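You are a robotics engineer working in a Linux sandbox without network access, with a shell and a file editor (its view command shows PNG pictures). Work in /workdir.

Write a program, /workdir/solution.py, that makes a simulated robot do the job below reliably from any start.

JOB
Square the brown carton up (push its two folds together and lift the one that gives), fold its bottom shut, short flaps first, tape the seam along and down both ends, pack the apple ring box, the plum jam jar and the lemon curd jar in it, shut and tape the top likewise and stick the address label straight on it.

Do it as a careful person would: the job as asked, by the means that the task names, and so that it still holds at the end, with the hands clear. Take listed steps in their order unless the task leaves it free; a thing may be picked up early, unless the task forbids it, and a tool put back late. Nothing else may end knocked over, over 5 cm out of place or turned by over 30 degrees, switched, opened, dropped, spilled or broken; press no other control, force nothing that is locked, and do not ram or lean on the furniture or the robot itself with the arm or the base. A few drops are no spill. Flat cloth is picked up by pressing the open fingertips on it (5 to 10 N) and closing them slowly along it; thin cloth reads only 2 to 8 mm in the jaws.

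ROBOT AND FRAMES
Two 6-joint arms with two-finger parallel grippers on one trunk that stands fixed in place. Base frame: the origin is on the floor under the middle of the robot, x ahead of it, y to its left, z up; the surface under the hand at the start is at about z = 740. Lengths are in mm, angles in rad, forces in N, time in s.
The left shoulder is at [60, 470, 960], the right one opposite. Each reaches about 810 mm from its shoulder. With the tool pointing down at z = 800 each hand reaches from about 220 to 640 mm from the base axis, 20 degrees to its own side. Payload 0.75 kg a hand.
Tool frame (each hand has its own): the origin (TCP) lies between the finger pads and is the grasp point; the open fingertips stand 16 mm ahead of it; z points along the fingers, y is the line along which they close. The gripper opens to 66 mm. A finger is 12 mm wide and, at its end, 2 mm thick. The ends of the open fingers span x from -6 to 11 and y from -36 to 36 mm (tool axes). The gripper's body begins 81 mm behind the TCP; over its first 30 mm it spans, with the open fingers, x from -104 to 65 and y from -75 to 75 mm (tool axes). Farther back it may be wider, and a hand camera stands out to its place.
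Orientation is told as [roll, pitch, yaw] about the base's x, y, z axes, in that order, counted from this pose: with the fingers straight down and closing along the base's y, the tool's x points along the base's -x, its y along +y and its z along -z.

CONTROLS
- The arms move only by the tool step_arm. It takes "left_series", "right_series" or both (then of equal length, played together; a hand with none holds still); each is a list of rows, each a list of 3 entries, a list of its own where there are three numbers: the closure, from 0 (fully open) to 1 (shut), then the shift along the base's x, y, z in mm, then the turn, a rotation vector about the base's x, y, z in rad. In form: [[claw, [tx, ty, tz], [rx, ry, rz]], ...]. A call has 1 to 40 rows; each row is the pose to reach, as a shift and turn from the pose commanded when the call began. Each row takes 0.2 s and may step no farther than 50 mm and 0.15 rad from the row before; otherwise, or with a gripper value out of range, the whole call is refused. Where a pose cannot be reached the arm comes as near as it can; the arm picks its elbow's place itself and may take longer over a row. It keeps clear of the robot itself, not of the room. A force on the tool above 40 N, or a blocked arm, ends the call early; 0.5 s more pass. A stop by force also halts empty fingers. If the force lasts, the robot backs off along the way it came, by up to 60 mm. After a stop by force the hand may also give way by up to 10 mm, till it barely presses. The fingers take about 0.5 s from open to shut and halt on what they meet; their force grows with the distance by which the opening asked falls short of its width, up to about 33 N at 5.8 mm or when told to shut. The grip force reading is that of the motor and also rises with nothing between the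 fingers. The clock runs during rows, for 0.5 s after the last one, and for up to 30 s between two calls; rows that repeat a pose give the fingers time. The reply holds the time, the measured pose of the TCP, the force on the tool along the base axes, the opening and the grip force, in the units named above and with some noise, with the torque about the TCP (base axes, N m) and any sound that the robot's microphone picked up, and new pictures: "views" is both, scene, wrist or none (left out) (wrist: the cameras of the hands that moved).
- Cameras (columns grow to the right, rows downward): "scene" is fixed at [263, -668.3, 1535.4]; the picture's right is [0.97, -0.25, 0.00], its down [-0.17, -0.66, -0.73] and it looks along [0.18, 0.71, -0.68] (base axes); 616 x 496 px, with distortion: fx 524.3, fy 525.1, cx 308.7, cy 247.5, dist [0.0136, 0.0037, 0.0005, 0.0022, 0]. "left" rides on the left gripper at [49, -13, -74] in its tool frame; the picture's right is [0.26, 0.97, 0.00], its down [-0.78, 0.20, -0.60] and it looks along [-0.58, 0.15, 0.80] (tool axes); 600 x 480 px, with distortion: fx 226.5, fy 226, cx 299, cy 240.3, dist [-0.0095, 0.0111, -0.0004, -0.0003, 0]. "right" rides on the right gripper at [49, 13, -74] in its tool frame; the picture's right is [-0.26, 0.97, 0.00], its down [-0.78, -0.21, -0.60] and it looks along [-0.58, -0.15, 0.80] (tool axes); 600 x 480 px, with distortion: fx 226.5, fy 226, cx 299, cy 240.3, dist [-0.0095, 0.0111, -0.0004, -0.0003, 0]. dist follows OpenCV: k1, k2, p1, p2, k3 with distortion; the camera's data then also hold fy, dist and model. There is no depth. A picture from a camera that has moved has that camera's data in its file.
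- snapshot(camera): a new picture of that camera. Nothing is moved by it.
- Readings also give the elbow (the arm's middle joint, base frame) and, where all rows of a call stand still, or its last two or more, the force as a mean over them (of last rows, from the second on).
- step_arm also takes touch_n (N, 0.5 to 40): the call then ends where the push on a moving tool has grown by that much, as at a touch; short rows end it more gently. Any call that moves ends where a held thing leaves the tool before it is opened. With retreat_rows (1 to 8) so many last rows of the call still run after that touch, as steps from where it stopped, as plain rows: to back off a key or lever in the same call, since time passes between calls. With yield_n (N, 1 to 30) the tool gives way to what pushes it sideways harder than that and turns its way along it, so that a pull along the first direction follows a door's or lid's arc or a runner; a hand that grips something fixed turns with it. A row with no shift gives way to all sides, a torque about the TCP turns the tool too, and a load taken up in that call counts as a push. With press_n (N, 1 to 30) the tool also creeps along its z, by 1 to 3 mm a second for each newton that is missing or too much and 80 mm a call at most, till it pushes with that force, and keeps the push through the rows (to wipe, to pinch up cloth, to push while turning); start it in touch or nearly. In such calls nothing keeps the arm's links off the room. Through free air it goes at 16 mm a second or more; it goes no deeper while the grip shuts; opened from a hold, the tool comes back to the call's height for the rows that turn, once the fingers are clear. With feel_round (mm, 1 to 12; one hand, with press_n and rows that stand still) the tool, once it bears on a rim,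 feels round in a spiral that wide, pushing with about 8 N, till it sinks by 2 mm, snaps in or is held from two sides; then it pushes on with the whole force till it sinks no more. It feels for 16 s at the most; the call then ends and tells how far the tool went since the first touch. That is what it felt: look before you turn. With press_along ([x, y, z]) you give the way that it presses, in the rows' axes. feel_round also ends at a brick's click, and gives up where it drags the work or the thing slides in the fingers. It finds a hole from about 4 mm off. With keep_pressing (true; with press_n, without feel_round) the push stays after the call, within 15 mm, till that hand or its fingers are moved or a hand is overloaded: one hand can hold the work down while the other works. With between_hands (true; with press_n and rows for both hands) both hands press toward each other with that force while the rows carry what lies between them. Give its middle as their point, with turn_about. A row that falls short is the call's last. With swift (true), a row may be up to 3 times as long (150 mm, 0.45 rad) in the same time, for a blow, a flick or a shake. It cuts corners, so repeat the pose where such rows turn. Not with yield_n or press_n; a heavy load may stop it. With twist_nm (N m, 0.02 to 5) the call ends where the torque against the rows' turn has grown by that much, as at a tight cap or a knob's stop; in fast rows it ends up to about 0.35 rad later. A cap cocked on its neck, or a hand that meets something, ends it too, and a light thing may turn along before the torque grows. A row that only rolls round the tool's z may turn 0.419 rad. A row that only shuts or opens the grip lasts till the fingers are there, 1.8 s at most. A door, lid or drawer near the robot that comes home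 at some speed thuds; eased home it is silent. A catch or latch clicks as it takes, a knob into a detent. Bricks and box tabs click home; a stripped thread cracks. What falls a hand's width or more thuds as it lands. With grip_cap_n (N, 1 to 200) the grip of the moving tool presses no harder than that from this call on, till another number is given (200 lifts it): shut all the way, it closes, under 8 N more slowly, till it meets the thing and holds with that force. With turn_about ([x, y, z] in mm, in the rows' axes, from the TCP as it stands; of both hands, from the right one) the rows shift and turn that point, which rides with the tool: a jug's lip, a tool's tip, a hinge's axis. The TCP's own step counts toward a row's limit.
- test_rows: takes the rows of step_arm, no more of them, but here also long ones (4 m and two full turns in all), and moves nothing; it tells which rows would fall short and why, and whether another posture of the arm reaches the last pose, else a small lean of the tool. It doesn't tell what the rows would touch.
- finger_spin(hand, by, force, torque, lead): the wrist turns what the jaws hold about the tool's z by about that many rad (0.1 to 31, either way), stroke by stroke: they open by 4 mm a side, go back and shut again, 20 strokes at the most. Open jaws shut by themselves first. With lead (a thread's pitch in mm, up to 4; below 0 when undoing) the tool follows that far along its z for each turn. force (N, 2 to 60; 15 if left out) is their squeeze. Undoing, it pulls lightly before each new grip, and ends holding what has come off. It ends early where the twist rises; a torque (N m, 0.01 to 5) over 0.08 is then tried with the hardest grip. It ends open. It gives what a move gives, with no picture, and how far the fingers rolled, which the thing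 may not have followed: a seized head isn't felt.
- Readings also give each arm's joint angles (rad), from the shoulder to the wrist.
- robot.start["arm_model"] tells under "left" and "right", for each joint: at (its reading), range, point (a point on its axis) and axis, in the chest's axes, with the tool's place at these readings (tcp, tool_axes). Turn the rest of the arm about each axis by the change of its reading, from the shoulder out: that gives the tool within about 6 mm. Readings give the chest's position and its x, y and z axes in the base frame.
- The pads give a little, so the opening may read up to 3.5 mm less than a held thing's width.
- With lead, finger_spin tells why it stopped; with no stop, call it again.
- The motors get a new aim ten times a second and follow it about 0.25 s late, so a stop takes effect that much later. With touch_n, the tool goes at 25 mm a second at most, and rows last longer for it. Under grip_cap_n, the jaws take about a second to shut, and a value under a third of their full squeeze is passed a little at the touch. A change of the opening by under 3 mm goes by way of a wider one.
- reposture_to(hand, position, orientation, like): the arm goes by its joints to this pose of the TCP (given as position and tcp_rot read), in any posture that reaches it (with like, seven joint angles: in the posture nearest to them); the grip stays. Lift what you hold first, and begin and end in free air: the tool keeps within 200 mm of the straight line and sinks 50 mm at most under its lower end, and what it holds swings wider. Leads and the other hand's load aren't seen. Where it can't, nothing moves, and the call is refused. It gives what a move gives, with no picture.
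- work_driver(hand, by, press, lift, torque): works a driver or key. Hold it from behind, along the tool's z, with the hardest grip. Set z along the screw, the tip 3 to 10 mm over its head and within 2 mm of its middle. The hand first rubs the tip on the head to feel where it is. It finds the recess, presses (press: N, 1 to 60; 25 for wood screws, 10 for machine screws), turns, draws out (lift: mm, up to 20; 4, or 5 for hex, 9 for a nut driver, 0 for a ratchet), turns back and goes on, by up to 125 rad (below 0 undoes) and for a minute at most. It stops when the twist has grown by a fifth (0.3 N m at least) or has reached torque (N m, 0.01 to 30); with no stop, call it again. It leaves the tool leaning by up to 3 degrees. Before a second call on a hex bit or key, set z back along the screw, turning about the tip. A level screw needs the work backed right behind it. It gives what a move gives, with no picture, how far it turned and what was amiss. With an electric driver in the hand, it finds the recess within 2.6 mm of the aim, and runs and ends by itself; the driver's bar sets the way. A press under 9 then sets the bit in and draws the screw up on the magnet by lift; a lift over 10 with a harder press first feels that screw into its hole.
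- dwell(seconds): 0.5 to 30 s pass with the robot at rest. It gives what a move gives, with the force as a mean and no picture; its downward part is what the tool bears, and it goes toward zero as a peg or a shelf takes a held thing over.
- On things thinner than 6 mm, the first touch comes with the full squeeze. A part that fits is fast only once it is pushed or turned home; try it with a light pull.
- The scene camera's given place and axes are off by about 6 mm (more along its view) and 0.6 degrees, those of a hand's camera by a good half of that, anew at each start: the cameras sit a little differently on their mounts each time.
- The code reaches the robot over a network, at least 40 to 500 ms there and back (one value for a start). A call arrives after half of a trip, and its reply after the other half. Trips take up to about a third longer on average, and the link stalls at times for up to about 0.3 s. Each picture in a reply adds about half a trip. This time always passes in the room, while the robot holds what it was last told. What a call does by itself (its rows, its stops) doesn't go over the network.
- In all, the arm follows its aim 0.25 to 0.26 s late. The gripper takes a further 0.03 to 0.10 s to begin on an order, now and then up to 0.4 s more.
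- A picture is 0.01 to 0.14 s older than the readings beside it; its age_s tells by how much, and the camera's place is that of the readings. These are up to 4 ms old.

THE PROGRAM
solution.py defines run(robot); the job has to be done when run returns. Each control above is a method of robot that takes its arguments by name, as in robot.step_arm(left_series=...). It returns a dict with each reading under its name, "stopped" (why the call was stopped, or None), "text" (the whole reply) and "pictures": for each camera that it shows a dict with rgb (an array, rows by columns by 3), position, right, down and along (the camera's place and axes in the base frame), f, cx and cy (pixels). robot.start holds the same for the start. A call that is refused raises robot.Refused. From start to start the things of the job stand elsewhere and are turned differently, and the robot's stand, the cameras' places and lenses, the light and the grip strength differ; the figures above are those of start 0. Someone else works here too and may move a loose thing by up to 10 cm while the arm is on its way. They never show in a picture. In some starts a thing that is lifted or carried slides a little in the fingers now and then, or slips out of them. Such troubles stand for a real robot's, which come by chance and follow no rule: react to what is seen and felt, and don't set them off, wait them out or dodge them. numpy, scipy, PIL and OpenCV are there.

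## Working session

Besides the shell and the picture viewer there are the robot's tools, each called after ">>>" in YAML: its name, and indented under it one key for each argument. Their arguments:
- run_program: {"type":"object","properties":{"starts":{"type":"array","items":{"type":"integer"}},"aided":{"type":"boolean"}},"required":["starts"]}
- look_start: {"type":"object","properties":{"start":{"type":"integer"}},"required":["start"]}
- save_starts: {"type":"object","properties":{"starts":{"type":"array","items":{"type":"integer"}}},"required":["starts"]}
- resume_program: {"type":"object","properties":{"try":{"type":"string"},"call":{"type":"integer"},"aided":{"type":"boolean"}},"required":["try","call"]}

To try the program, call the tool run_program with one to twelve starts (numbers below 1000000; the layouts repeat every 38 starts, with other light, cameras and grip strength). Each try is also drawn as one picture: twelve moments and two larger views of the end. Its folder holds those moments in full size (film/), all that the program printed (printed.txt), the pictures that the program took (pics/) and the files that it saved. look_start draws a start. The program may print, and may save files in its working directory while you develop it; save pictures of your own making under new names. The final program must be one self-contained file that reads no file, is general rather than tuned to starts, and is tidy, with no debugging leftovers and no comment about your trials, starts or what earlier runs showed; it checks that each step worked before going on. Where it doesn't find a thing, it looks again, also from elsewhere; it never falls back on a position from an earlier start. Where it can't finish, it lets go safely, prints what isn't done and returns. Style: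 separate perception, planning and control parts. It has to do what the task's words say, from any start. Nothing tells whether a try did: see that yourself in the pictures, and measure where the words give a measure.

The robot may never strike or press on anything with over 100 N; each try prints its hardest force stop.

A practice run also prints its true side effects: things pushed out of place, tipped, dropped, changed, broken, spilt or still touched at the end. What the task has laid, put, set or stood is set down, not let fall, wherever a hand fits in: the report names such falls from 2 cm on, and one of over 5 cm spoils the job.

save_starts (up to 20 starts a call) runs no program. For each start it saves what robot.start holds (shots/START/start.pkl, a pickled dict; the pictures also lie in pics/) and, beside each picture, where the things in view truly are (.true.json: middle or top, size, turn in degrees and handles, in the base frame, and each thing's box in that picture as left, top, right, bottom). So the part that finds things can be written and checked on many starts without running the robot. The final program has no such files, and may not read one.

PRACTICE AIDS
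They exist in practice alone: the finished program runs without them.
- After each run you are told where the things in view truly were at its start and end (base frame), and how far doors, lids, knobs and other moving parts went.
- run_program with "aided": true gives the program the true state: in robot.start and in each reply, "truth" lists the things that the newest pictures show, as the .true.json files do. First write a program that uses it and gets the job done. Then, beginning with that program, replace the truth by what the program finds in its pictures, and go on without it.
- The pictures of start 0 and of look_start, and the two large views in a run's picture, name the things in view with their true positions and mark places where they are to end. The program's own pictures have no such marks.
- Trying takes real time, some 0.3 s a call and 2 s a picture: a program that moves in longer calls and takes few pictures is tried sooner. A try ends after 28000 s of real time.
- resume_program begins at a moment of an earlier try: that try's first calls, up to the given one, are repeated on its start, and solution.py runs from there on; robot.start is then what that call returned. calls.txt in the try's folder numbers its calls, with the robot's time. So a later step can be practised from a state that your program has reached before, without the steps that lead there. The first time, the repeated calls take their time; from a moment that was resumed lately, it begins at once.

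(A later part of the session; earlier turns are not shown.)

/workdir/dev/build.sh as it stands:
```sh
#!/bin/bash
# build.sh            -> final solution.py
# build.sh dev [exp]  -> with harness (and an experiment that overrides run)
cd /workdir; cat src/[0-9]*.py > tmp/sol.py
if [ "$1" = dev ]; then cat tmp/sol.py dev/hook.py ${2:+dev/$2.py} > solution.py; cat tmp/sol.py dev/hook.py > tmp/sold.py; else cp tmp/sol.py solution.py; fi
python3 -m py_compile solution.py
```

```bash
cd /workdir; cat src/5_control.py; cat dev/sim.py
```

```text
# =============================================================================
# Control
# =============================================================================

FRICTION = np.radians(vec(0.08, 0.66, 0.40, 0.18, 0.20, 0.15))   # by which each joint trails
SOFTNESS = np.radians(vec(0.95, 0.17, 0.12, 0.70, 0.60, 2.00))   # rad for a N m at each joint
OPENING = 66.0

Row = namedtuple("Row", "command closure goal way push")


class Arm:
    """One arm: where it is, where it was sent, and what it carries and presses with."""

    def __init__(self, body, hand, reply):
        self.body, self.hand = body, hand
        self.nominal = self.chain = Chain(hand)
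        self.mount = np.zeros(6)
        self.let_go()
        self.read(reply)
        self.closure = float(np.clip(1 - self.gap / OPENING, 0, 1))
        self.start_over()

    def read(self, reply):
        def reading(name):
            return np.array(reply[f"{self.hand}_{name}"], float)

        self.read_pose = Pose(reading("position"),
                              Rotation.from_euler("xyz", reading("tcp_rot")).as_matrix() @ DOWN)
        coarse = np.delete(reading("joint angles"), 2)
        fine = self.nominal.nearest(self.read_pose, coarse)
        self.q = fine if fine is not None and np.abs(fine - coarse).max() < 0.05 else coarse
        self.force, self.gap = reading("wrist_force"), float(reading("finger_gap"))

    def start_over(self):
        """Take the present posture as the one that was asked for."""
        self.goal, self.way, self.push, self.trim = self.q, np.zeros(6), ZERO, ZERO
        self.aim, self.command = self.pose, self.command_for(self.q, self.way, ZERO)
        self.astray = True

    def calibrate(self, errors):
        self.chain, self.mount = Chain(self.hand, errors[:6], errors[6:9]), errors[9:]
        self.aim = self.chain.pose(self.goal)

    def carry(self, mass, centre, balls=(), point=FINGERTIP[2] * Z):
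        """Note a load (kg), its covering balls and the point that presses; tool frame."""
        self.load, self.held, self.point = (mass, centre), np.reshape(balls, (-1, 4)), point

    def let_go(self):
        self.carry(0.0, ZERO)

    @property
    def pose(self):
        return self.chain.pose(self.q)

    @property
    def flipped(self):
        return bool(self.goal[4] < 0)

    @property
    def tip(self):
        p, R = self.pose
        return p + R[:, 2] * FINGERTIP[2]

    def miss(self):
        """From where the pressing point is to where it should be."""
        pose = self.pose
        return self.aim.p - pose.p + (self.aim.R - pose.R) @ self.point

    def shape(self, closure=None):
        gap = self.gap if closure is None else OPENING * (1 - closure)
        return np.vstack([gripper_balls(self.hand, gap), self.held])

    def balls(self):
        middles, radii = self.chain.balls(self.q, self.shape())
        return middles[0], radii

    def command_for(self, q, way, push):
        """Pose to command so that the soft joints come to rest at q while pressing with push."""
        elbow, wrist, p, R = self.nominal.links(q + np.vstack([np.zeros(6), np.eye(6) * 1e-5]))
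        moment = (0.97 * elbow + 0.46 * wrist + 0.115 * (wrist + R[..., 2] * 45)
                  + 0.6 * (wrist + R @ vec(-12, 0, 105)) + self.load[0] * (p + R @ self.load[1])
                  - 0.165 * elbow)
        work = 9.81 * moment[:, 2] + (p + R @ self.point) @ push
        torque = (work[1:] - work[0]) / 1e-5 / 1000
        return self.nominal.pose(q + FRICTION * way + SOFTNESS * torque)

    def go(self, *poses, push=None, closure=None, **options):
        """Move along straight lines; see Body.go."""
        return self.body.go({self.hand: list(poses)}, {self.hand: push}, {self.hand: closure}, **options)

    def shift(self, *shifts, **options):
        return self.go(*[moved(self.aim, d) for d in shifts], **options)

    def grip(self, closure, hold=4, **options):
        return self.go(self.aim, closure=closure, hold=hold, **options)

    def lower(self, pose):
        """Let a load down onto what is under a pose, in small steps until it is borne."""
        self.go(moved(pose, Z * 10), step=5)
        height, force = self.miss()[2], self.force[2]
        try:
            for rest in range(7, -9, -3):
                self.go(moved(pose, Z * rest))
                if height - self.miss()[2] > 3 or self.force[2] - force > 8:
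                    break
        except Stopped:
            if self.pose.p[2] > pose.p[2] + 15:
                raise
        self.let_go()

    def settle(self, tolerance=0.7, rounds=2):
        """Trim away what the model of the joints has missed."""
        for _ in range(rounds):
            if np.abs(self.miss()).max() > tolerance:
                self.trim = np.clip(self.trim + self.miss(), -20, 20)
                self.go(self.aim)


class Body:
    """Both arms and the link to the robot."""

    def __init__(self, robot):
        self.robot, self.reply = robot, robot.start
        self.arms = {hand: Arm(self, hand, robot.start) for hand in HANDS}
        self.scene_errors = np.zeros(6)
        self.sounds = []

    def take(self, reply):
        self.reply = reply
        for arm in self.arms.values():
            arm.read(reply)

    def calibrate(self, errors):
        self.scene_errors = errors["scene"]
        for hand, arm in self.arms.items():
            arm.calibrate(errors[hand])

    def other(self, arm):
        return self.arms[LEFT if arm.hand == RIGHT else RIGHT]

    def view_of(self, name, picture):
        blockers = [np.column_stack(arm.balls()) for arm in self.arms.values()]
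        view = View(name, picture, np.vstack(blockers), self.arms.get(name))
        if name in self.arms:
            chain = self.arms[name].chain
            return view.corrected(np.r_[chain.offsets, chain.shoulder - Chain(name).shoulder,
                                        self.arms[name].mount])
        return view.corrected(self.scene_errors)

    def snapshot(self, name):
        self.take({**self.reply, **self.robot.snapshot(camera=name)})
        return self.view_of(name, self.reply["pictures"][name])

    def go(self, poses, pushes=None, closures=None, step=30, least=1, hold=1, learn=None, most=25):
        """Move hands along straight lines through their poses, in step with each other.

        The pushes are reached at the end and then stay.  With learn, a mask over
        the base's axes, what is missed at the end is added to the later moves.
        """
        goals = {hand: [] for hand in poses}
        for targets in itertools.zip_longest(*poses.values()):
            legs = {}
            for hand, target in zip(poses, targets):
                arm = self.arms[hand]
                start = arm.chain.pose(goals[hand][-1] if goals[hand] else arm.goal)
                legs[hand] = start, start if target is None else moved(target, arm.trim)
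            far = max(max(norm(b.p - a.p) / step, norm(spin_of(b.R @ a.R.T)) / min(0.1, step / 80))
                      for a, b in legs.values())
            count = max(int(np.ceil(far - 1e-6)), least, 1)
            for (hand, (a, b)), i in itertools.product(legs.items(), range(count)):
                arm, pose = self.arms[hand], between(a, b, (i + 1) / count)
                q = arm.chain.solve(pose, arm.flipped)
                if arm.chain.room(q) < 0 or np.abs(q - (goals[hand] or [arm.goal])[-1]).max() > 1:
                    raise Unreachable(f"the {hand} hand cannot get to {pose.p.round()}")
                goals[hand].append(q)
        self.play(goals, pushes or {}, closures or {}, hold)
        for hand in poses:
            arm = self.arms[hand]
            arm.aim = poses[hand][-1]
            if learn is not None:
                arm.trim = np.clip(arm.trim + 0.8 * learn * arm.miss(), -most, most)

    def play(self, goals, pushes, closures, hold):
        """Send each hand through its list of postures."""
        rows = {}
        for hand, postures in goals.items():
            arm = self.arms[hand]
            push = arm.push if pushes.get(hand) is None else pushes[hand]
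            closure = arm.closure if closures.get(hand) is None else closures[hand]
            rows[hand] = [Row(arm.command, arm.closure, arm.goal, arm.way, arm.push)]
            for i, q in enumerate(postures + postures[-1:] * hold):
                share, last = min(1, (i + 1) / len(postures)), rows[hand][-1]
                way = np.clip(last.way + (q - last.goal) / np.radians(0.12), -1, 1)
                force = arm.push + (push - arm.push) * share
                rows[hand].append(Row(arm.command_for(q, way, force),
                                      arm.closure + (closure - arm.closure) * share, q, way, force))
        steps, i = list(zip(*rows.values())), 1
        while i < len(steps):
            pairs = list(zip(steps[i - 1], steps[i]))
            if any(norm(b.command.p - a.command.p) > 48
                   or norm(spin_of(b.command.R @ a.command.R.T)) > 0.145 for a, b in pairs):
                steps.insert(i, [b._replace(command=between(a.command, b.command, 0.5)) for a, b in pairs])
            else:
                i += 1
        for i in range(1, len(steps), 40):
            self.send(dict(zip(rows, zip(*steps[i:i + 40]))))

    def send(self, rows):
        series = {}
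        for hand, part in rows.items():
            p, R = self.arms[hand].command
            series[hand + "_series"] = [[float(np.clip(row.closure, 0, 1)), (row.command.p - p).tolist(),
                                         spin_of(row.command.R @ R.T).tolist()] for row in part]
        self.take(self.robot.step_arm(**series))
        for heard in re.findall(r"heard: (.*)", self.reply["text"]):
            self.sounds += re.findall(r"\w+", heard)
        stopped = self.reply["stopped"]
        short = [hand for hand in rows if f"{hand} hand out of reach" in self.reply["text"]]
        if stopped:
            self.take(self.robot.dwell(seconds=1))
        for hand, part in rows.items():
            arm = self.arms[hand]
            arm.command, arm.closure, arm.goal, arm.way, arm.push = part[-1]
            if stopped or hand in short:
                arm.start_over()
        for arm in self.arms.values():
            if len(arm.held) and arm.gap < 10:
                arm.let_go()
                raise Slipped(f"the {arm.hand} hand has lost what it held")
        if stopped or short:
            raise Stopped(stopped or f"the {short[0]} hand fell short")

    def space(self, arm, boxes, closure=None):
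        return Space(arm.chain, arm.shape(closure), boxes, self.other(arm).balls())

    def travel(self, arm, pose, boxes, flipped=None, closure=None, margin=25):
        """Go to a pose by a free route, with the wrist bent as it is unless told otherwise."""
        for bent in (arm.flipped, not arm.flipped) if flipped is None else (flipped,):
            end = arm.chain.solve(pose, bent)
            if arm.chain.room(end) > 0:
                break
        else:
            raise Unreachable(f"the {arm.hand} hand cannot get to {pose.p.round()}")
        for attempt in range(3):
            try:
                self.follow(arm, self.space(arm, boxes, closure).route(arm.goal, end, margin, attempt), closure)
                break
            except Stopped:
                if attempt == 2:
                    raise
        if arm.astray:
            arm.command, arm.astray = arm.command_for(arm.q, arm.way, ZERO), False
            self.swing(arm, [end], closure)
        arm.aim, arm.trim = pose, ZERO

    def follow(self, arm, route, closure):
        pending, last = [], arm.goal
        for q in route:
            if q[4] * last[4] < 0:
                middle, reach = last[4] / (last[4] - q[4]), 0.25 / abs(last[4] - q[4])
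                self.swing(arm, pending + [last + (q - last) * max(0, middle - reach)], closure)
                self.bend_over(arm, last + (q - last) * min(1, middle + reach))
                pending = []
            pending.append(q)
            last = q
        self.swing(arm, pending, closure)
        if np.abs(arm.q - last).max() > 0.2:
            arm.start_over()
            raise Stopped(f"the {arm.hand} arm did not follow its route")

    def swing(self, arm, postures, closure=None):
        """Move the joints evenly from one posture to the next."""
        goals = [arm.goal]
        for q in postures:
            line = np.linspace(goals[-1], q, 40)
            _, _, p, _ = arm.chain.links(line)
            far = np.linalg.norm(np.diff(p, axis=0), axis=1).max() * 39
            count = max(far / 36, np.abs(q - goals[-1]).max() / 0.12, norm((q - goals[-1])[3:]) / 0.14)
            goals += list(np.linspace(goals[-1], q, int(count) + 2)[1:])
        self.play({arm.hand: goals[1:]}, {arm.hand: ZERO}, {arm.hand: closure}, 1)

    def bend_over(self, arm, q):
        """Pass the straight wrist, which rows of poses cannot be trusted to do."""
        command = arm.command_for(q, np.zeros(6), ZERO)
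        try:
            self.take(self.robot.reposture_to(
                hand=arm.hand, position=command.p.tolist(), like=np.insert(q, 2, 0).tolist(),
                orientation=Rotation.from_matrix(command.R @ DOWN).as_euler("xyz").tolist()))
            arm.command, arm.goal, arm.way, arm.astray = command, q, np.zeros(6), False
        except self.robot.Refused:
            self.swing(arm, [q])
        if np.abs(arm.q - q).max() > 0.3:
            arm.start_over()
            raise Stopped(f"the {arm.hand} wrist did not bend over")
"""offline kinematic dry run of the whole job over layouts: python3 dev/sim.py [layouts] ; V=1 verbose"""
import sys,os,traceback; sys.path.insert(0,'/workdir/tmp')
import sol as S, pickle, numpy as np, time
from sol import *
np.set_printoptions(precision=0,suppress=True,linewidth=200)
W=pickle.load(open('/workdir/data/layouts.pkl','rb')); VERB=int(os.environ.get('V',0))
class Robot:
    class Refused(Exception): pass
    def reposture_to(s,**k): s.jumps+=1; raise s.Refused()
def where():
    return '/'.join('%s:%d'%(f.name,f.lineno) for f in traceback.extract_stack() if f.filename.endswith('sol.py') and f.lineno>JOB0)[-60:]
JOB0=[i for i,l in enumerate(open('/workdir/tmp/sol.py')) if l.startswith('class Job')][0]
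def dry(n,jit=0):
    T,m=W[n]; r=Robot(); r.jumps=0; r.start=pickle.load(open(f'/workdir/shots/{n}/start.pkl','rb')); j=Job(r); b=j.body; clock=[0,0]; low={}; notes=[]; rng=np.random.default_rng(jit)
    def send(rows):
        k=len(next(iter(rows.values()))); clock[0]+=.2*k+.8; Q={h:np.array([x.goal for x in rows[h]]) if h in rows else np.tile(a.goal,(k,1)) for h,a in b.arms.items()}
        B={h:a.chain.balls(Q[h],a.shape(rows[h][-1].closure if h in rows else None)) for h,a in b.arms.items()}
        d=(np.linalg.norm(B[LEFT][0][:,:,None]-B[RIGHT][0][:,None],axis=3)-B[LEFT][1][:,None]-B[RIGHT][1]).min(); D={'arms':d}
        for h in rows:
            a=b.arms[h]; P,rad=B[h]; keep=np.r_[np.ones(10,bool),a.shape()[:,2]<-20] ; keep[28:]=False
            D[h[0]+'-plat']=Space(a.chain,a.shape(),[]).clearance(Q[h]).min()-8
            if j.scene:
                D[h[0]+'-leaf']=(distances(P,j.scene.furniture[2])-rad).min()
                D[h[0]+'-table']=(distances(P,j.scene.furniture[0])-rad)[:,keep].min()
                for nm,pl in j.scene.places.items():
                    if nm!=FLAT_CARTON and not(nm==GUN and (j.in_hand or 'gun' in where())) and not(nm in GOODS and ('transfer' in where() or 'reach_for' in where())) and not (nm==LABEL and 'label' in where()): D[h[0]+'-'+nm[:5]]=min((distances(P,x)-rad).min() for x in (gun_parts(pl) if nm==GUN else [solid(nm,pl)]))
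                c=j.scene.carton
                if c and c.rolls and 'fold' not in where() and 'put_in' not in where(): D[h[0]+'-cart']=(distances(P,c.solid)-rad)[:,keep].min()
            if 'travel' not in where(): D[h[0]+'-room']=min(min(a.chain.room(q),abs(q[4])-.17) for q in Q[h])*100-1
            a.command,a.closure,a.goal,a.way,a.push=rows[h][-1]; a.q=a.goal; a.gap=66*(1-a.closure)
            if a.closure==1 and (('transfer' in where() or 'reach_for' in where()) or len(a.held)): a.gap=48 if j.in_hand is None else 22
        if 'roll_along' in where() or 'roll_to' in where(): b.sounds.append('rip')
        if VERB>1: print(where(),{k:round(v) for k,v in D.items() if v<20},*[np.degrees(Q[h][-1]) for h in rows])
        for k,v in D.items():
            if v<3 and v<low.get(k,(99,))[0]: low[k]=(v,where().split('/')[-1])
    b.send=send
    def req(c,t):
        if 'no free' in t or 'reach' in t or 'cannot' in t or 'no room' in t: REQ(c,t)
    S.require=req
    lf=j.lift_fold
    def survey():
        R_=np.random.default_rng(n+100*jit)
        j.scene=sc=Scene(level(T.get('mat',m),0))
        for nm in GOODS+(LABEL,): sc.places[nm]=vec(*T[nm]['centre'][:2],wrapped(T[nm]['yaw']+90*(nm==LABEL),180))
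        g=T.get('blue tape gun',dict(centre=[m[0]+R_.uniform(0,75),m[1]-R_.uniform(305,350)],yaw=R_.uniform(-5,23))); sc.places[GUN]=vec(*g['centre'][:2],g['yaw'])
        c=T.get('brown carton',dict(centre=[m[0]-10,m[1]+70,0],yaw=-100)); sc.places[FLAT_CARTON]=vec(*(vec(*c['centre'])+heading(c['yaw'])*80)[:2],c['yaw'])
        j.rest(j.right); j.rest(j.left)
    j.survey=survey
    def look(*a,**k): clock[1]+=2; return 0
    def lookc(*a,**k):
        clock[1]+=3; c=j.scene.carton
        if jit and 'centre' in where() and 'reach' not in where() and norm(c[:3]-j.scene.spot(c.rolls))<1: d=rng.uniform(-1,1,3)*(16,16,5); j.scene.carton=c._replace(x=c.x+d[0],y=c.y+d[1],yaw=c.yaw+d[2])
        return 0
    S.seam_is_taped=lambda *a:True; j.pictures=lambda *a:[]; j.look_again=look; j.look_at_carton=lookc; j.look_at_gun=lambda:True; j.find_near=lambda *a:None; j.search=lambda *a:None; b.snapshot=lambda n:None; S.find=lambda *a:vec(0,0,-30)
    for nm in('move','slide_flat_carton'):
        def wrap(f,nm=nm):
            def g(*a):
                p=dict(j.scene.places); f(*a); k=a[0].name if nm=='move' else FLAT_CARTON; notes.append('%s%s>%s%s'%(k[:4],p[k],j.scene.places[k],a[0].hand[0]+str(HOLDS.index(a[0].hold)) if nm=='move' else str(a[1] or '')))
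            return g
        setattr(j,nm,wrap(getattr(j,nm)))
    t0=time.time(); res='ok'
    for what,step in j.steps():
        if VERB: print('==',what,int(clock[0]))
        try: step()
        except Trouble as e: res='FAIL %s: %s @%s'%(what,e,'/'.join('%s:%d'%(f.name,f.lineno) for f in traceback.extract_tb(e.__traceback__) if f.lineno>JOB0)); break
    print(n,res,'t=%d pics=%d jumps=%d cpu=%d'%(*clock,r.jumps,time.time()-t0),' '.join('%s:%d@%s'%(k,*v) for k,v in low.items()),*(notes if os.environ.get('N') else ()),flush=True)
REQ=S.require
for n in list(map(int,sys.argv[1:])) or range(38): dry(n,int(os.environ.get('J',0)))
```

```bash
cd /workdir; cat tmp/fs2.sh; (N=1 timeout 560 python3 dev/sim.py 0 2 4 6 8 10 > tmp/s1.txt 2>&1 &  N=1 timeout 560 python3 dev/sim.py 1 3 5 7 9 11 > tmp/s2.txt 2>&1; wait); cut -c1-400 tmp/s1.txt tmp/s2.txt | tail -30
```

```text
cat "$@" | sed 's/\. */ /g; s/ \(arms:-7\|l-room:2\|l-cart:-12\|.-cart:-4\|r-cart:-14\|l-cart:-29\|l-room:-1\)@[a-z_:0-9]*//g; s/ r-room:-[0-9]*@roll_to:[0-9]*//; s/pics=.*cpu=/c/; s/ [a-z]-[a-z ]*:[012]@[a-z_:0-9]*//g; s/:[0-9][0-9][0-9][0-9]//g; s/  */ /g; s/\[ /[/g; s/ \]/]/g' | cut -c1-${W:-260}
0 ok t=1096 pics=136 jumps=10 cpu=25 l-plum :2@clamp:2022 r-plat:-4@travel:1651 r-cart:-14@clamp:2022 l-cart:-29@clamp:2022 l-room:-1@hand_over:2222 flat[466. -94. -89.]>[ 400. -142.  -89.] lemo[309. 197.  20.]>[311.  54.   0.]l0 appl[408. 199. -69.]>[311.  66. -90.]l0
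2 ok t=1114 pics=136 jumps=10 cpu=24 r-plat:-4@travel:1651 r-cart:-14@clamp:2022 l-cart:-29@clamp:2022 l-room:-1@hand_over:2222 l-apple:-1@leave_walls:2079 flat[ 445. -230. -106.]>[ 380. -214.  -98.]-45 appl[487.  88.  -7.]>[315.  54. -30.]l4 lemo[599.  82.   8.]>[315.  54.   0.]l0
4 ok t=1070 pics=132 jumps=10 cpu=29 l-plum :0@clamp:2022 r-leaf:-8@put_gun_back:2307 r-plat:-4@travel:1651 r-cart:-14@clamp:2022 l-cart:-29@clamp:2022 l-room:-1@hand_over:2222 l-apple:-7@clamp:2022 appl[427.  75. -90.]>[315.  54. -30.]l0 lemo[345. 197. -24.]>[315.  54.   0.]l0
6 ok t=1154 pics=140 jumps=10 cpu=24 l-plum :-1@clamp:2022 r-plat:-4@travel:1651 l-addre:-4@fold_left_flap:2187 r-cart:-14@clamp:2022 l-cart:-29@clamp:2022 l-room:-1@hand_over:2222 appl[543.  11. -41.]>[630. 150. -60.]l0 flat[ 367. -255.  -73.]>[ 360. -262.  -90.]-45 lemo[334. 175.  -3.]>[310.  54.   0.]l0 appl[630. 150. -60.]>[310.  54. -30.]l0
8 ok t=1206 pics=151 jumps=10 cpu=28 r-plat:-4@travel:1651 r-cart:-14@clamp:2022 l-cart:-29@clamp:2022 l-room:-1@hand_over:2222 appl[399.  90.  47.]>[323. 138. -30.]l0 lemo[288.  28. -69.]>[283. 234.   0.]l0 flat[ 484. -203. -107.]>[ 400. -154.  -98.]-30 appl[323. 138. -30.]>[303.  66. -90.]l0 plum[368. 217.  23.]>[303.  54.   0.]l0 lemo[283. 234.   0.]>[303.  54.   0.]l0
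10 ok t=1105 pics=139 jumps=10 cpu=23 r-leaf:-11@put_gun_back:2307 r-plat:-4@travel:1651 r-cart:-14@clamp:2022 l-cart:-29@clamp:2022 l-room:-1@hand_over:2222 plum[333. 234.  -9.]>[303.  54.   0.]l0 lemo[422. 258. -57.]>[303.  54.   0.]l0 appl[358. 375. -63.]>[303.  66. -90.]l0
1 ok t=1136 pics=143 jumps=10 cpu=27 r-plat:-4@travel:1651 r-cart:-14@clamp:2022 l-cart:-29@clamp:2022 l-room:-1@hand_over:2222 l-leaf:-20@transfer:1812 flat[ 380. -179.  -94.]>[ 380. -130.  -94.] lemo[355. 160. -49.]>[310.  54.   0.]l0 plum[293. 258. -62.]>[310.  54.   0.]l0 appl[561. 125.  14.]>[310.  54. -30.]l0
3 ok t=1106 pics=136 jumps=10 cpu=27 l-plum :2@clamp:2022 r-plat:-4@travel:1651 r-cart:-14@clamp:2022 l-cart:-29@clamp:2022 l-room:-1@hand_over:2222 l-apple:-7@clamp:2022 flat[ 428. -223.  -77.]>[ 380. -226.  -98.]-45 appl[453.  57.   2.]>[303.  66. -90.]l0 lemo[421. 177.  35.]>[303.  54.   0.]l0
5 ok t=1109 pics=139 jumps=10 cpu=22 r-plat:-4@travel:1651 r-cart:-14@clamp:2022 l-cart:-29@clamp:2022 l-room:-1@hand_over:2222 lemo[416. 266. -53.]>[315.  54.   0.]l0 appl[516. 167. -13.]>[315.  54. -30.]l0 plum[309. 331.  65.]>[315.  54.   0.]l0
7 ok t=1204 pics=151 jumps=10 cpu=29 r-plat:-4@travel:1651 r-cart:-14@clamp:2022 l-cart:-29@clamp:2022 l-room:-1@hand_over:2222 lemo[328.  61. -16.]>[355. 150.   0.]l0 appl[372. -45.   4.]>[335.  78.   0.]l1 flat[ 422. -314.  -76.]>[ 420. -250.  -76.] appl[335.  78.   0.]>[335.  54.   0.]l1 lemo[355. 150.   0.]>[315.  54.   0.]l0 plum[436. 156.  13.]>[315.  54.   0.]l0
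9 ok t=1106 pics=139 jumps=10 cpu=19 r-plat:-4@travel:1651 r-cart:-14@clamp:2022 l-cart:-29@clamp:2022 l-room:-1@hand_over:2222 lemo[307. 194.  69.]>[311.  54.   0.]l0 plum[413. 193.  11.]>[311.  54.   0.]l0 appl[557.  87. -64.]>[311.  54. -30.]l0
11 ok t=1142 pics=143 jumps=10 cpu=25 r-plat:-4@travel:1651 r-cart:-14@clamp:2022 l-cart:-29@clamp:2022 l-room:-1@hand_over:2222 l-apple:1@leave_walls:2079 flat[ 421. -210.  -78.]>[ 380. -214.  -98.]-45 appl[394. 123.  89.]>[315.  54. -30.]l0 lemo[324. 212.   2.]>[315.  54.   0.]l0 plum[486. 209. -48.]>[315.  54.   0.]l0
```

```bash
cd /workdir; cat src/4_plan.py
```

```text
# =============================================================================
# Planning: poses
# =============================================================================

EYE = vec(49, 0, -74)    # a hand's camera, tool frame


def viewpoint(eye, target, roll):
    """Pose that shows the target in the half of the picture that the fingers leave free."""
    z = unit(target - eye)
    y = unit(np.cross(heading(roll), z))
    R = np.column_stack([np.cross(y, z), y, z]) @ turn(Y, 10)
    return Pose(eye - R @ EYE, R)


def viewpoints(space, target, distance, tilts, sides=range(0, 360, 30), flipped=False):
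    """Reachable, free postures that look at a target from several sides: (posture, pose)."""
    found = []
    for tilt, side, roll in itertools.product(tilts, sides, range(0, 360, 30)):
        eye = target + distance * (heading(side) * sin(tilt) + Z * cos(tilt))
        pose = viewpoint(eye, target, roll)
        q = space.chain.solve(pose, flipped)
        if space.chain.room(q) > 0.12 and abs(q[4]) > 0.4:
            found.append((q, pose))
    clear = space.clearance(np.array([q for q, _ in found])) if found else []
    return [option for option, c in zip(found, clear) if c > 35]


def varied(options, start, count):
    """Some of the options (posture, pose) that differ the most, in a short order."""
    chosen = [min(options, key=lambda o: length([o[0], start]))]
    while len(chosen) < count:
        chosen.append(max(options, key=lambda o: min(norm((o[0] - c[0]) * (3, 3, 3, 1.2, 1.5, 0.7))
                                                     for c in chosen)))
    return min(itertools.permutations(chosen), key=lambda way: length([start] + [q for q, _ in way]))


class Scene:
    """What is known of the table: the mat, the loose things' places (x, y, yaw) and the carton."""

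    def __init__(self, mat):
        self.mat, self.places, self.carton = mat, {}, None

    @property
    def edge(self):
        """The table's near edge."""
        return self.mat[0] - 202

    def region(self, name):
        """The middle and the half width of the part of the table where a thing belongs."""
        side = {FLAT_CARTON: 0, GUN: -1}.get(name, 1)
        return self.mat + Y * 330 * side, 230 if side > 0 else 160

    def spot(self, rolls):
        """Place (x, y, yaw) where the hands can work on the carton, clear of the goods on the table.

        For taping it is turned, which keeps the right wrist from coming straight.
        """
        if not any(name in self.places for name in GOODS):
            return vec(430, -55, -30)
        return vec(max(392, self.edge + 72), *((-120, 0), (-125, -18), (-120, 0), (-145, 0))[rolls])

    @property
    def furniture(self):
        x, y, _ = self.mat
        leaflet = turn(Y, 36)
        return [slab(self.edge, 1000, -1200, y + 495, MAT), slab(self.edge, 1000, -1200, y - 430, 830),
                Box(vec(x + 205, y, TABLE) + leaflet @ vec(60, 0, 165), vec(60, 300, 165), leaflet)]

    def solids(self, *without):
        """Boxes round everything but the named things."""
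        things = [part for name, place in self.places.items() if name not in without
                  for part in (gun_parts(place) if name == GUN else [solid(name, place)])]
        return self.furniture + things + ([self.carton.solid] if self.carton and "carton" not in without else [])


def gone(name, before, after):
    """How far a thing has gone from one place to another; a degree counts as a millimetre."""
    turned = wrapped(after[2] - before[2], 180) if len(KINDS[name].yaws) > 1 else 0
    return norm(np.r_[after[:2] - before[:2], turned])


def solid(name, place):
    length, width, height = KINDS[name].size
    if name == LABEL:
        return box(level(place, 777.5) + heading(place[2]) * 14, (142, 120, 75), place[2])
    return box(level(place, TABLE + height / 2), (length, width, height), place[2])


def gun_parts(place):
    gun = lying_gun(place)
    return [box(gun.p + gun.R @ middle, size, place[2]) for middle, size in
            ((vec(34, 10, -2), (100, 100, 54)), (vec(110, -32, -2), (84, 62, 54)), (vec(-88, -16, -7), (136, 24, 42)))]


def footprint(thing):
    """Points round and in the base of an upright box."""
    grid = [np.linspace(-half, half, 2 + int(half / 10)) for half in thing.half[:2]]
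    return level(thing.centre, MAT + 5) + np.array(list(itertools.product(*grid, [0]))) @ thing.R.T


def apart(thing, others):
    return min((distances(footprint(thing), other).min() for other in others), default=999)


def left_at_fold(p, u, tilt):
    """Pose of the left hand behind its fold, with the lower of its cameras over the carton."""
    R = lean(u, tilt) @ turn(Z, 180)
    return tip(p - R[:, 0] * 2 * FINGERTIP[0], R)


def at_folds(place, back, height):
    """Poses of the left and right hands behind the flat carton's folds."""
    middle, u = level(place, MAT + height), heading(place[2])
    return (left_at_fold(middle - u * (185 + back), u, 14), tip(middle + u * (185 + back), lean(-u, 40)))


def on_flat_carton(place, height, toward):
    """Poses of the fingertips on the flat carton; to turn it, the left hand helps, leaning toward a heading."""
    middle, u = level(place, 754 + height), heading(place[2])
    if toward is None:
        return {RIGHT: tip(middle, lean(-u, 12))}
    return {LEFT: tip(middle - u * 140, lean(heading(toward), 42)), RIGHT: tip(middle + u * 110, lean(-u, 12))}


def swept(space, poses):
    """Balls (x, y, z, radius) that an arm fills along poses, or None if it is not free to go there."""
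    postures = trace(space.chain, poses, False)
    if postures is None or space.clearance(postures).min() < 4:
        return None
    middles, radii = space.chain.balls(postures, space.hand_balls)
    return np.column_stack([np.vstack(middles), np.tile(radii, len(postures))])


def squaring_room(scene, spaces, place):
    """Balls that the flat carton there and the hands at its folds fill, or None if it is no place for that."""
    flat, points = solid(FLAT_CARTON, place), footprint(solid(FLAT_CARTON, place))
    past_mat = at_folds(place, 0, 0)[0].p[1] - scene.mat[1] - MAT_HALF[1]
    if (points[:, 0].min() < 205 or place[0] < scene.edge + 80 or apart(flat, spaces[LEFT].boxes) < 12
            or -10 < past_mat < 16):    # there the left fingertips would catch on the mat's rim
        return None
    room = [np.column_stack([points, np.full(len(points), 10)])]
    for hand, high, low in zip(HANDS, at_folds(place, 16, 40), at_folds(place, 6, -3)):
        room.append(swept(spaces[hand], [high, low]))
        if room[-1] is None:
            return None
    return np.vstack(room)


def hinders(name, place, room, margin):
    return (distances(room[:, :3], solid(name, place)) - room[:, 3]).min() < margin


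Squaring = namedtuple("Squaring", "place toward room hindering")


def squarings(scene, spaces, place):
    """The ways to get the flat carton to a place and square it there."""
    now = scene.places[FLAT_CARTON]
    rooms = []
    for spare in [ZERO] if place is now else [vec(8, -8, 0), vec(-8, 8, 0)]:
        rooms.append(squaring_room(scene, spaces, place + spare))
        if rooms[-1] is None:
            return
    for toward in [None] if place[2] == now[2] else (-60, -45, -75, -30, -90):
        way = [on_flat_carton(at, height, toward) for at, height in ((now, 40), (now, 0), (place, 0))]
        hands = [] if toward is None else [swept(spaces[hand], [step[hand] for step in way]) for hand in HANDS]
        if all(balls is not None for balls in hands):
            room = np.vstack(rooms + hands)
            yield Squaring(place, toward, room, [name for name in GOODS if hinders(name, scene.places[name], room, 3)
                                                 or in_the_way(scene, name, scene.places[name])])


def plan_squaring(scene, spaces):
    """The way to square the carton that takes the least moving of things, or None."""
    def effort(place):
        return 0 if place is now else 50 + 0.25 * norm((place - now) * (1, 1, 3)) + 40 * (place[2] != now[2])

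    now, best, least = scene.places[FLAT_CARTON], None, np.inf
    spaces = {hand: space.among(scene.solids(FLAT_CARTON, *GOODS)[1:]) for hand, space in spaces.items()}
    yaws = [now[2]] + [yaw for yaw in (-82, -90, -98) if abs(yaw - now[2]) > 5]
    options = [vec(*place) for place in itertools.product(range(340, 500, 20), range(-310, 30, 12), yaws)]
    for place in [now] + sorted(options, key=effort):
        if effort(place) >= least:
            break
        for plan in squarings(scene, spaces, place):
            if effort(place) + 110 * len(plan.hindering) < least:
                best, least = plan, effort(place) + 110 * len(plan.hindering)
    return best


def squeezing(crease, u, opened, rocked, tilts):
    """Poses at the folds, and the line between them, for a carton that rocks on a crease."""
    left = crease + 210 * (-u * cos(rocked) + Z * sin(rocked))
    right = crease + 160 * (u * cos(opened - rocked) + Z * sin(opened - rocked))
    line = unit(right - left)
    return left_at_fold(left - line * 5, u, tilts[0]), tip(right + line * 4 + Z, lean(-u, tilts[1])), line


def clamping(middle, yaw, roll, half_gap, tilt):
    """Poses of both hands at the long walls; at a roll of 0 the fingertips are side by side."""
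    R = turn(Z, yaw) @ turn(Y, roll)
    return {hand: tip(middle + R[:, 1] * half_gap * side, R @ lean(-Y * side, tilt))
            for hand, side in zip(HANDS, (1, -1))}


def steeper_between(a, b):
    """A pose half way, steep enough for the wrist to stay bent."""
    p, R = between(a, b, 0.5)
    return Pose(p, turn(unit(np.cross(Z, R[:, 2])), 18) @ R)


def behind_flap(crease, inward, radius, angle):
    """Point just outside a flap that is folded inward by an angle."""
    return crease + radius * (Z * cos(angle) + inward * sin(angle)) - 4 * (inward * cos(angle) - Z * sin(angle))


def at_near_flap(carton, angle):
    """Pose of the shut left hand behind the near short flap."""
    crease = carton.rim - carton.e * carton.LONG - carton.n * 20 - Z * 4
    return tip(behind_flap(crease, carton.e, 55, angle), lean(heading(carton.yaw - 15), 56) @ turn(Z, -30))


def at_far_flap(carton, angle, radius=71):
    """Pose of the open right hand with its farther finger behind the far short flap."""
    R = turn(carton.e, np.interp(angle, (20, 60), (20, 10))) @ lean(-carton.n, 0)
    point = behind_flap(carton.rim + carton.e * carton.LONG - carton.n * 20 - Z * 4, -carton.e, radius, angle)
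    return tip(point - carton.e * 33 - R[:, 0] * FINGERTIP[0], R)


def at_left_flap(carton, angle, radius):
    """Pose of the open left hand with its lower finger behind the left long flap."""
    R = lean(heading(carton.yaw - 72), 48) @ turn(Z, -90)
    point = behind_flap(carton.rim + carton.n * 82 - carton.e * 16, -carton.n, radius, angle)
    return tip(point - R[:, 1] * np.sign(R[2, 1]) * 34 - R[:, 0] * FINGERTIP[0], R)


Hold = namedtuple("Hold", "tilt along cant")    # the hand's lean, its place along the box, its lean sideways
PACKING_HOLD = Hold(24, 22, 0)
HOLDS = [Hold(tilt, along, cant) for cant in (0, 12, -12, 22, -22)
         for tilt, along in ((24, 0), (24, -34), (34, -34), (44, -34))]


def grasp(name, place, toward, hold):
    """Pose that grips one of the goods by its top, leaning toward a heading."""
    R = turn(heading(toward), hold.cant) @ lean(heading(toward), hold.tilt)
    top = level(place, KINDS[name].top) + heading(toward) * hold.along * (name == APPLES)
    return Pose(top - Z * 8 - R[:, 0] * FINGERTIP[0], R)


def grasp_headings(scene, space, name, place, hold, margin=3):
    """Headings with which a hand can take a thing up or set it down, the most reachable first."""
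    def crowding(toward):
        postures = trace(space.chain, [moved(grasp(name, place, toward, hold), Z * z) for z in (0, 70)], False)
        if postures is None:
            return None
        clear = space.clearance(postures).min()
        spare = min(space.chain.room(q) for q in postures)
        return None if clear < margin else -min(clear, 25) - 100 * min(spare, 0.3) + 5 * abs(postures[0, 5])

    space = space.among(scene.solids(name))
    headings = place[2] + vec(0, 180) if name == APPLES else range(-180, 180, 20)
    scores = {toward: crowding(toward) for toward in headings}
    return sorted((toward for toward in scores if scores[toward] is not None), key=scores.get)


def in_the_way(scene, name, place):
    """Whether a thing there would hinder the work on the carton."""
    x, y, _ = scene.spot(0)
    return apart(solid(name, place), [slab(x - 150, x + 215, -900, y + 122, 900)]) < 0


def free_places(scene, name, margin):
    """Places on the table for one of the goods, out of the way and with room round them for the fingers."""
    others = scene.solids(name)[2:]
    xs, ys = np.arange(max(scene.edge + 45, 270), 640, 20), np.arange(30, scene.mat[1] + 456, 12)
    for place in itertools.product(xs, ys, range(-90, 90, 30) if name == APPLES else [0]):
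        thing = solid(name, place)
        corners = footprint(thing)
        if (corners[:, 0].min() > scene.edge + 12 and corners[:, 1].max() < scene.mat[1] + 483
                and not in_the_way(scene, name, place) and apart(thing, others) > 15 + margin):
            yield vec(*place)


Move = namedtuple("Move", "name hand hold start_heading place end_heading")


def plan_move(scene, spaces, name, places, margin):
    """How one hand can take one of the goods to the first of some places that allows it, or None."""
    ways = [(hand, hold, grasp_headings(scene, spaces[hand], name, scene.places[name], hold, margin))
            for hold in HOLDS if name == APPLES or not hold.cant for hand in HANDS]
    ways = [way for way in ways if way[2]][:6]
    for place in places if ways else ():
        for hand, hold, starts in ways:
            ends = grasp_headings(scene, spaces[hand], name, place, hold._replace(cant=0), max(margin, -3))
            if ends:
                return Move(name, hand, hold, starts[0], place, ends[0])
    return None


def plan_parking(scene, spaces, name, margin, room=None):
    """A move that takes one of the goods out of the carton's way and of a room, toward the robot."""
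    def cost(place):
        return (0.3 * norm((place - scene.places[name])[:2]) + 0.3 * place[0]
                + abs(footprint(solid(name, place))[:, 1].min() - 90))

    return plan_move(scene, spaces, name, (place for place in sorted(free_places(scene, name, margin), key=cost)
                                           if room is None or not hinders(name, place, room, 8)), margin)


def plan_shunting(scene, spaces, name, margin, room=None):
    """A move that takes one of the goods farther from where the right hand can park another."""
    def away(place):
        return place[1] + 0.5 * abs(place[0] - scene.edge - 70)

    places = sorted(free_places(scene, name, margin), key=away, reverse=True)
    return plan_move(scene, spaces, name, (
        place for place in places if away(place) > away(scene.places[name]) + 30
        and (room is None or not hinders(name, place, room, 8))), margin)


def first_move(scene, spaces, choices, *more):
    """The first move that one of some (planner, name) finds; if none does, the fingers may pass closer by."""
    plans = (planner(scene, spaces, name, margin, *more) for margin in (3, -4, -11) for planner, name in choices)
    return next((plan for plan in plans if plan), None)


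def plan_relay(scene, spaces, name, margin):
    """A move that brings one of the goods to where the right hand, with some to spare, can take it."""
    places = sorted(free_places(scene, name, margin), key=lambda place: norm(place[:2] - (310, 60)))
    return plan_move(scene, spaces, name, (
        place for place in places if place[0] < 480 and place[1] < 170
        and all(grasp_headings(scene, spaces[RIGHT], name, place + d, PACKING_HOLD)
                for d in (ZERO, vec(5, 5, 5), vec(0, -5, -5)))), margin)


def in_carton(carton, name, end, side, inward, height):
    """Pose over a thing's place in the carton, tilted so that the hand passes the flaps."""
    tilt = turn(carton.n, -11 * end)
    R = tilt @ lean(carton.n * side, 24)
    resting = 749 + (KINDS[name].size[2] - 8) * cos(11) + 26 * sin(11)
    return Pose(level(carton.middle, resting + height) + carton.e * (34 - inward) * end + carton.n * 35 * side
                - R[:, 0] * FINGERTIP[0], R)


GUN_GRIP = Pose(vec(-41, -16, -6), lean(X, 45) @ turn(Z, 180))    # the tool in the gun's frame


def compose(a, b):
    return Pose(a.p + a.R @ b.p, a.R @ b.R)


def inverse(a):
    return Pose(-a.p @ a.R, a.R.T)


def lying_gun(place):
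    return Pose(level(place, GUN_HEIGHT), turn(Z, place[2]))


def at_gun(chain, place, in_hand):
    """Pose that holds the lying gun, turned a little where a joint would be near its limit."""
    p, R = compose(lying_gun(place), inverse(in_hand))
    poses = [Pose(p, turn(Z, turned) @ R) for turned in (0, 3, -3, 6, -6)]
    return max(poses, key=lambda pose: min(0.1, *(chain.room(chain.solve(moved(pose, Z * z), False)) for z in (0, 60))))


def gun_axes(carton, slant):
    """The gun's axes for taping toward the robot, with the handle slanted from the upright."""
    along = turn(carton.n, slant) @ -Z
    return np.column_stack([along, np.cross(-carton.n, along), -carton.n])


def label_grip(free_end, u, pitch, aside):
    """Pose that pinches the free end of a label that points along u; the hand comes from aside."""
    flat = turn(Z, aside) @ lean(u, 90) @ turn(Z, -90)
    return tip(free_end, turn(np.cross(Z, u), pitch) @ flat)


def label_way(place, pitch, aside):
    """Poses that take the label off its feeder: two on the way there, the pinch, and the pull."""
    u = heading(place[2])
    grip = label_grip(level(place, 815) - u * 40, u, pitch, aside)
    return [moved(grip, -u * back + Z * up) for back, up in
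            ((45, 20), (28, 0), (0, 0), (15, 3), (40, 12), (62, 36), (85, 80))]


def plan_label(space, place):
    """The pitch and the side from which the left hand can take the label, or None."""
    ways = itertools.product((8, 0), (-20, -30, -10, -40, 0, -50, 15, -60), (12, 17, 22, 28))
    return next(((pitch, aside) for margin, aside, pitch in ways
                 if space.bend_for(label_way(place, pitch, aside), margin, [True])), None)
```

```bash
cd /workdir; (N=1 nohup python3 dev/sim.py $(seq 12 37) > tmp/s1.txt 2>&1 &) ; echo 'STOP=4' > dev/x3.py; dev/build.sh dev x3; ls runs | tail -12; grep '^==' data/068/40/log.txt; cat dev/hook.py
```

```text
066_start10
067_start10
068_start40
068_start45
068_start46
068_start51
068_start52
068_start57
068_start61
068_start62
068_start66
068_start69
== 0 find the things #0 t=0 real=0
== 1 make room for the carton #40 t=116 real=259
== 2 square the carton up #59 t=192 real=330
== 3 stand the carton bottom up #85 t=251 real=408
== 4 fold the bottom shut #111 t=304 real=471


# ---------------------------------------------------------------- dev harness
import pickle,time,os,glob,copyreg
np.set_printoptions(precision=1,suppress=True,linewidth=200)
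_LOG=[None]
def log(*a):
    if _LOG[0] is None: _LOG[0]=open('log.txt','w')
    print(*a,file=_LOG[0],flush=True)
class Spy:
    def __init__(s,r):
        s.rips=0; s.r=r; s.start=r.start; s.Refused=r.Refused; s.n=0; s.T={}; s.seen=set(); s.o=r.start; s.see(r.start)
    def see(s,o):
        if o.get('truth'): s.seen=set()
        for t in o.get('truth') or []: k=t['name'].replace('brown carton ',''); s.T[k]=t; s.seen.add(k)
        x=[l for l in o.get('text','').split('\n') if l and not l.startswith(('left_','right_','left joints','right joints','time','chest','pictures','truth','taken','stopped: None'))]
        if x==['heard: rip']: s.rips=getattr(s,'rips',0)+1; x=[]
        if x and s.n: log('   txt #%d'%s.n,' | '.join(x)[:200])
        s.o={**s.o,**o}
    def __getattr__(s,k):
        if k.startswith('__'): raise AttributeError(k)
        f=getattr(s.r,k)
        def call(**a):
            try: o=f(**a)
            except s.Refused as e: log('   REFUSED',k,str(e)[:100]); raise
            s.n+=1; s.see(o); return o
        return call
def _pack(v):
    d=dict(v.__dict__); d['rgb']=cv2.imencode('.jpg',v.rgb[...,::-1],[1,98,cv2.IMWRITE_JPEG_SAMPLING_FACTOR,cv2.IMWRITE_JPEG_SAMPLING_FACTOR_444])[1]
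    return {k:(tuple(x) if isinstance(x,Pose) else x) for k,x in d.items() if k!='cache'}
def unpack(d):
    v=View.__new__(View); v.__dict__.update(d); v.rgb=cv2.imdecode(d['rgb'],1)[...,::-1].copy(); v.given=Pose(*d['given']); v.cache={}
    if 'tool' in d: v.tool=Pose(*d['tool'])
    return v
import io,traceback,sys
SPIED=['seam_is_taped']; TRACE=(); STOP=99; SKIP=(); VERBOSE=True; PATCH=[]
class _P(pickle.Pickler):
    def persistent_id(s,o):
        if isinstance(o,Spy): return 'robot'
        if isinstance(o,type) and globals().get(o.__name__) is o: return 'c'+o.__name__
def _dumps(o): f=io.BytesIO(); _P(f).dump(o); return f.getvalue()
def _loads(b,r):
    class U(pickle.Unpickler):
        def persistent_load(s,k): return r if k=='robot' else globals()[k[1:]]
    return U(io.BytesIO(b)).load()
def _i(v): return '['+' '.join('%.0f'%x for x in v)+']'
def _flaps(T): return ' '.join('%s=%.0f'%(k[0]+k.split()[1][0],t['now']) for k,t in sorted(T.items(),key=lambda kt:kt[0].split()[::-1]) if 'now' in t and (abs(t['now'])>1.5 and 'flap' in k or k=='left wall'))
def _true_carton(r):
    T=r.T
    if 'brown carton' not in T or 'back wall' not in T: return None
    a,b=vec(*T['brown carton']['centre']),vec(*T['back wall']['centre']); m=(a+b)/2
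    ax=vec(*T.get('front top flap',T['back wall'])['axis']); ax=ax if abs(ax[2])<.7 else vec(*T['left wall']['axis'])
    return vec(*m,wrapped(azimuth(ax),180),T['brown carton']['tilt'])
def _true_place(r,name):
    T=r.T
    if name==FLAT_CARTON:
        c=T.get('brown carton'); return c and vec(*(vec(*c['centre'])+heading(c['yaw'])*80)[:2],c['yaw'],c['centre'][2],c['tilt'])
    name=LABEL if name==STUCK_LABEL else name; t=T.get('blue tape gun' if name==GUN else name); return t and vec(*t['centre'][:2],t['yaw']+90*(name==LABEL),t['centre'][2],t['tilt'])
def _gun_err(v,ih,T):
    t=T.get('blue tape gun'); g=compose(v.tool,ih)
    if not t: return ''
    c=(vec(*t['centre'])-g.p)@g.R; h=(vec(*t['handles'][0])-g.p)@g.R
    return 'centre %s roller w %.1f'%(_i(c),c[2]+(c[2]-h[2])*139/94)
def _conv(c): return Carton(*c[:5],*[{'open':OPEN,'shut':SHUT,None:(None,None,None,None)}.get(x,x) for x in c[5:]])
def _old(job):
    job.body.__dict__.setdefault('sounds',[]); job.__dict__.setdefault('taken',None); job.__dict__.setdefault('gun_home',None)
    if job.scene and job.scene.carton: job.scene.carton=_conv(job.scene.carton)
def run(robot):
    r=Spy(robot); job=Job(r); first=0; states={}; kept=[]; t0=time.time()
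    def key(o): return (o['time'],*o['left_position'],*o['right_position'])
    if robot.start['time']>0:
        best=(25,)
        for f in sorted(glob.glob('/workdir/runs/*/state.pkl'))[::-1][:60]:
            for k,x in pickle.load(open(f,'rb')).items():
                e=np.abs(vec(*k[1:])-key(robot.start)[1:]).max()+abs(k[0]-robot.start['time'])/(1+.01*k[0])
                if e<best[0]: best=(e,f,x)
        first,r.n,T,job=_loads(best[2],r); r.T={**T,**r.T}; job.body.take(robot.start); _old(job); log('restored',best[:2],first)
    depth=[0]
    def hands(): return ' '.join('%s%s m%s F%s g%.0f'%(a.hand[0],_i(a.tip),_i(a.miss()),_i(a.force),a.gap) for a in job.body.arms.values())
    def wrap(name):
        f=getattr(Job,name)
        def g(s,*a,**k):
            log('%s> %s #%d t=%.0f'%(' '*depth[0],name,r.n,r.o['time']),*[x if isinstance(x,(str,int,float)) else x.hand if isinstance(x,Arm) else _i(x) if isinstance(x,np.ndarray) else '' for x in a]); depth[0]+=1
            try: out=f(s,*a,**k)
            finally: depth[0]-=1
            tc=_true_carton(r); log('%s< %s'%(' '*depth[0],name),out if out is not None else '',tc is not None and _i(tc),_flaps(r.T)); return out
        setattr(Job,name,g)
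    for n,f in list(vars(Job).items()):
        if callable(f) and n not in('__init__','steps','travel','space','spaces','pictures','rest','tour','clamp','trim_together','set_flaps','hold_gun','label_way','look_again','look_at_carton','look_at_gun','search','carry','leave_walls','reach_for_walls','roller_at','roll_to','find_near','find_anywhere','shows_elsewhere','reach_for','reach_for_gun','gun_is_seated','set_down') and not n.startswith('_'): wrap(n)
    def keep(tag,views,*more):
        kept.append((tag,r.n,[_pack(v) for v in views],{k:dict(t,seen=k in r.seen) for k,t in r.T.items()},*more))
        with open('views.pkl','ab') as f: pickle.dump(kept.pop(),f)
    G=globals(); _find,_fc,_fh,_go,_cal=find,find_carton,find_gun_in_hand,Body.go,calibrate
    def find_(views,name,*a,**k):
        x=_find(views,name,*a,**k); t=_true_place(r,name)
        log('     find #%d'%r.n,name,x is not None and _i(x),'err',x is not None and t is not None and np.r_[x[:2]-t[:2],wrapped(x[2]-t[2],180)*(len(KINDS[name].yaws)>1)],'true',t is not None and _i(t))
        if len(views)<5 or name==GUN: keep('find',views,name,a,k)
        return x
    def fc(views,c,span):
        x,f=_fc(views,c,span); t=_true_carton(r)
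        log('     carton #%d'%r.n,span,_i(x[:4]),'moved',_i(np.subtract(x[:3],c[:3])),'err',t is not None and np.subtract(x[:3],t[[0,1,3]]),'share %.2f n %d'%f[1:],c[4:],_flaps(r.T))
        keep('carton',views,tuple(c),span); return x,f
    def fh(view,exp):
        x=_fh(view,exp); log('     in hand #%d'%r.n,x and (x.p-exp.p,np.degrees(spin_of(x.R@exp.R.T))),x and _gun_err(view,x,r.T)); keep('hand',[view],tuple(exp)); return x
    def go(s,poses,*a,**k):
        try: _go(s,poses,*a,**k)
        finally:
            fr=[f for f in traceback.extract_stack()[:-1] if f.name not in('go','shift','grip','g','clamp')][-1]
            if VERBOSE and 'roll_along' not in [f.name for f in traceback.extract_stack()]: log('       #%d %s:%d'%(r.n,fr.name[:10],fr.lineno),hands())
            elif VERBOSE:
                c=job.scene.carton; g=compose(job.right.pose,job.in_hand); p=g.p+g.R@ROLLER-c.rim; F=job.right.force
                log('       ~%d'%r.n,_i([p@c.e,p@c.n,p[2]-2]),'F',_i([F@c.e,F@c.n,F[2]]),'ax %.0f %.0f'%(np.degrees(g.R[:,2]@c.e),np.degrees(g.R[2,2])),'rips',r.rips)
            if any(t in f.name for t in TRACE for f in traceback.extract_stack()):
                r.snapshot(camera='scene'); x=''
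                if job.in_hand is not None:
                    v=s.snapshot(RIGHT); ih=_fh(v,job.in_hand); c=job.scene.carton; T=r.T['blue tape gun']; rel=lambda p:_i([(p-c.rim)@c.e,(p-c.rim)@c.n,p[2]-c.rim[2]-2])
                    s_=turn(c.n,11.2)@unit(vec(*T['centre'])-T['handles'][0]); tr=vec(*T['centre'])+139*s_-50.5*np.cross(-c.n,s_)
                    g=ih and compose(job.right.pose,ih); x='roller true %s seen %s slant %.0f/%.0f'%(rel(tr),g and rel(g.p+g.R@ROLLER),-np.degrees(np.arcsin(s_@c.e)),-np.degrees(np.arcsin(g.R[:,0]@c.e)) if g else 99)
                tc=_true_carton(r); log('            T',tc is not None and _i(tc),_flaps(r.T),x)
    def cal(views,m):
        o=_cal(views,m); log('     cal',o[1],o[2]); return o
    def spy(name):
        f=G[name]
        def g(views,*a):
            x=f(views,*a); log('     %s #%d'%(name,r.n),x); keep(name,views,*[tuple(v) if isinstance(v,tuple) else v for v in a]); return x
        G[name]=g
    for name in SPIED: spy(name)
    G.update(find=find_,find_carton=fc,find_gun_in_hand=fh,calibrate=cal); Body.go=go
    for p in PATCH: p(job,r)
    steps=job.steps()
    for i,(what,step) in list(enumerate(steps))[first:]:
        reply=job.body.reply; job.body.reply=None; states[key(r.o)]=_dumps((i,r.n,r.T,job)); job.body.reply=reply; pickle.dump(states,open('state.pkl','wb'))
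        if i>STOP: return print('stop at',i,'#%d'%r.n)
        log('== %d %s #%d t=%.0f real=%.0f'%(i,what,r.n,r.o['time'],time.time()-t0))
        if i in SKIP: continue
        try: step()
        except (Trouble,robot.Refused) as e:
            w='/'.join('%s:%d'%(f.name,f.lineno) for f in traceback.extract_tb(e.__traceback__) if f.name not in('g','run'))
            log('FAIL',e,w); print('FAIL',i,'#%d'%r.n,str(e)[:100],w); job.pictures(job.left,job.right); return
        except Exception: log(traceback.format_exc()); print(traceback.format_exc()[-600:]); return
    log('== done #%d t=%.0f real=%.0f'%(r.n,r.o['time'],time.time()-t0)); print('done')
```

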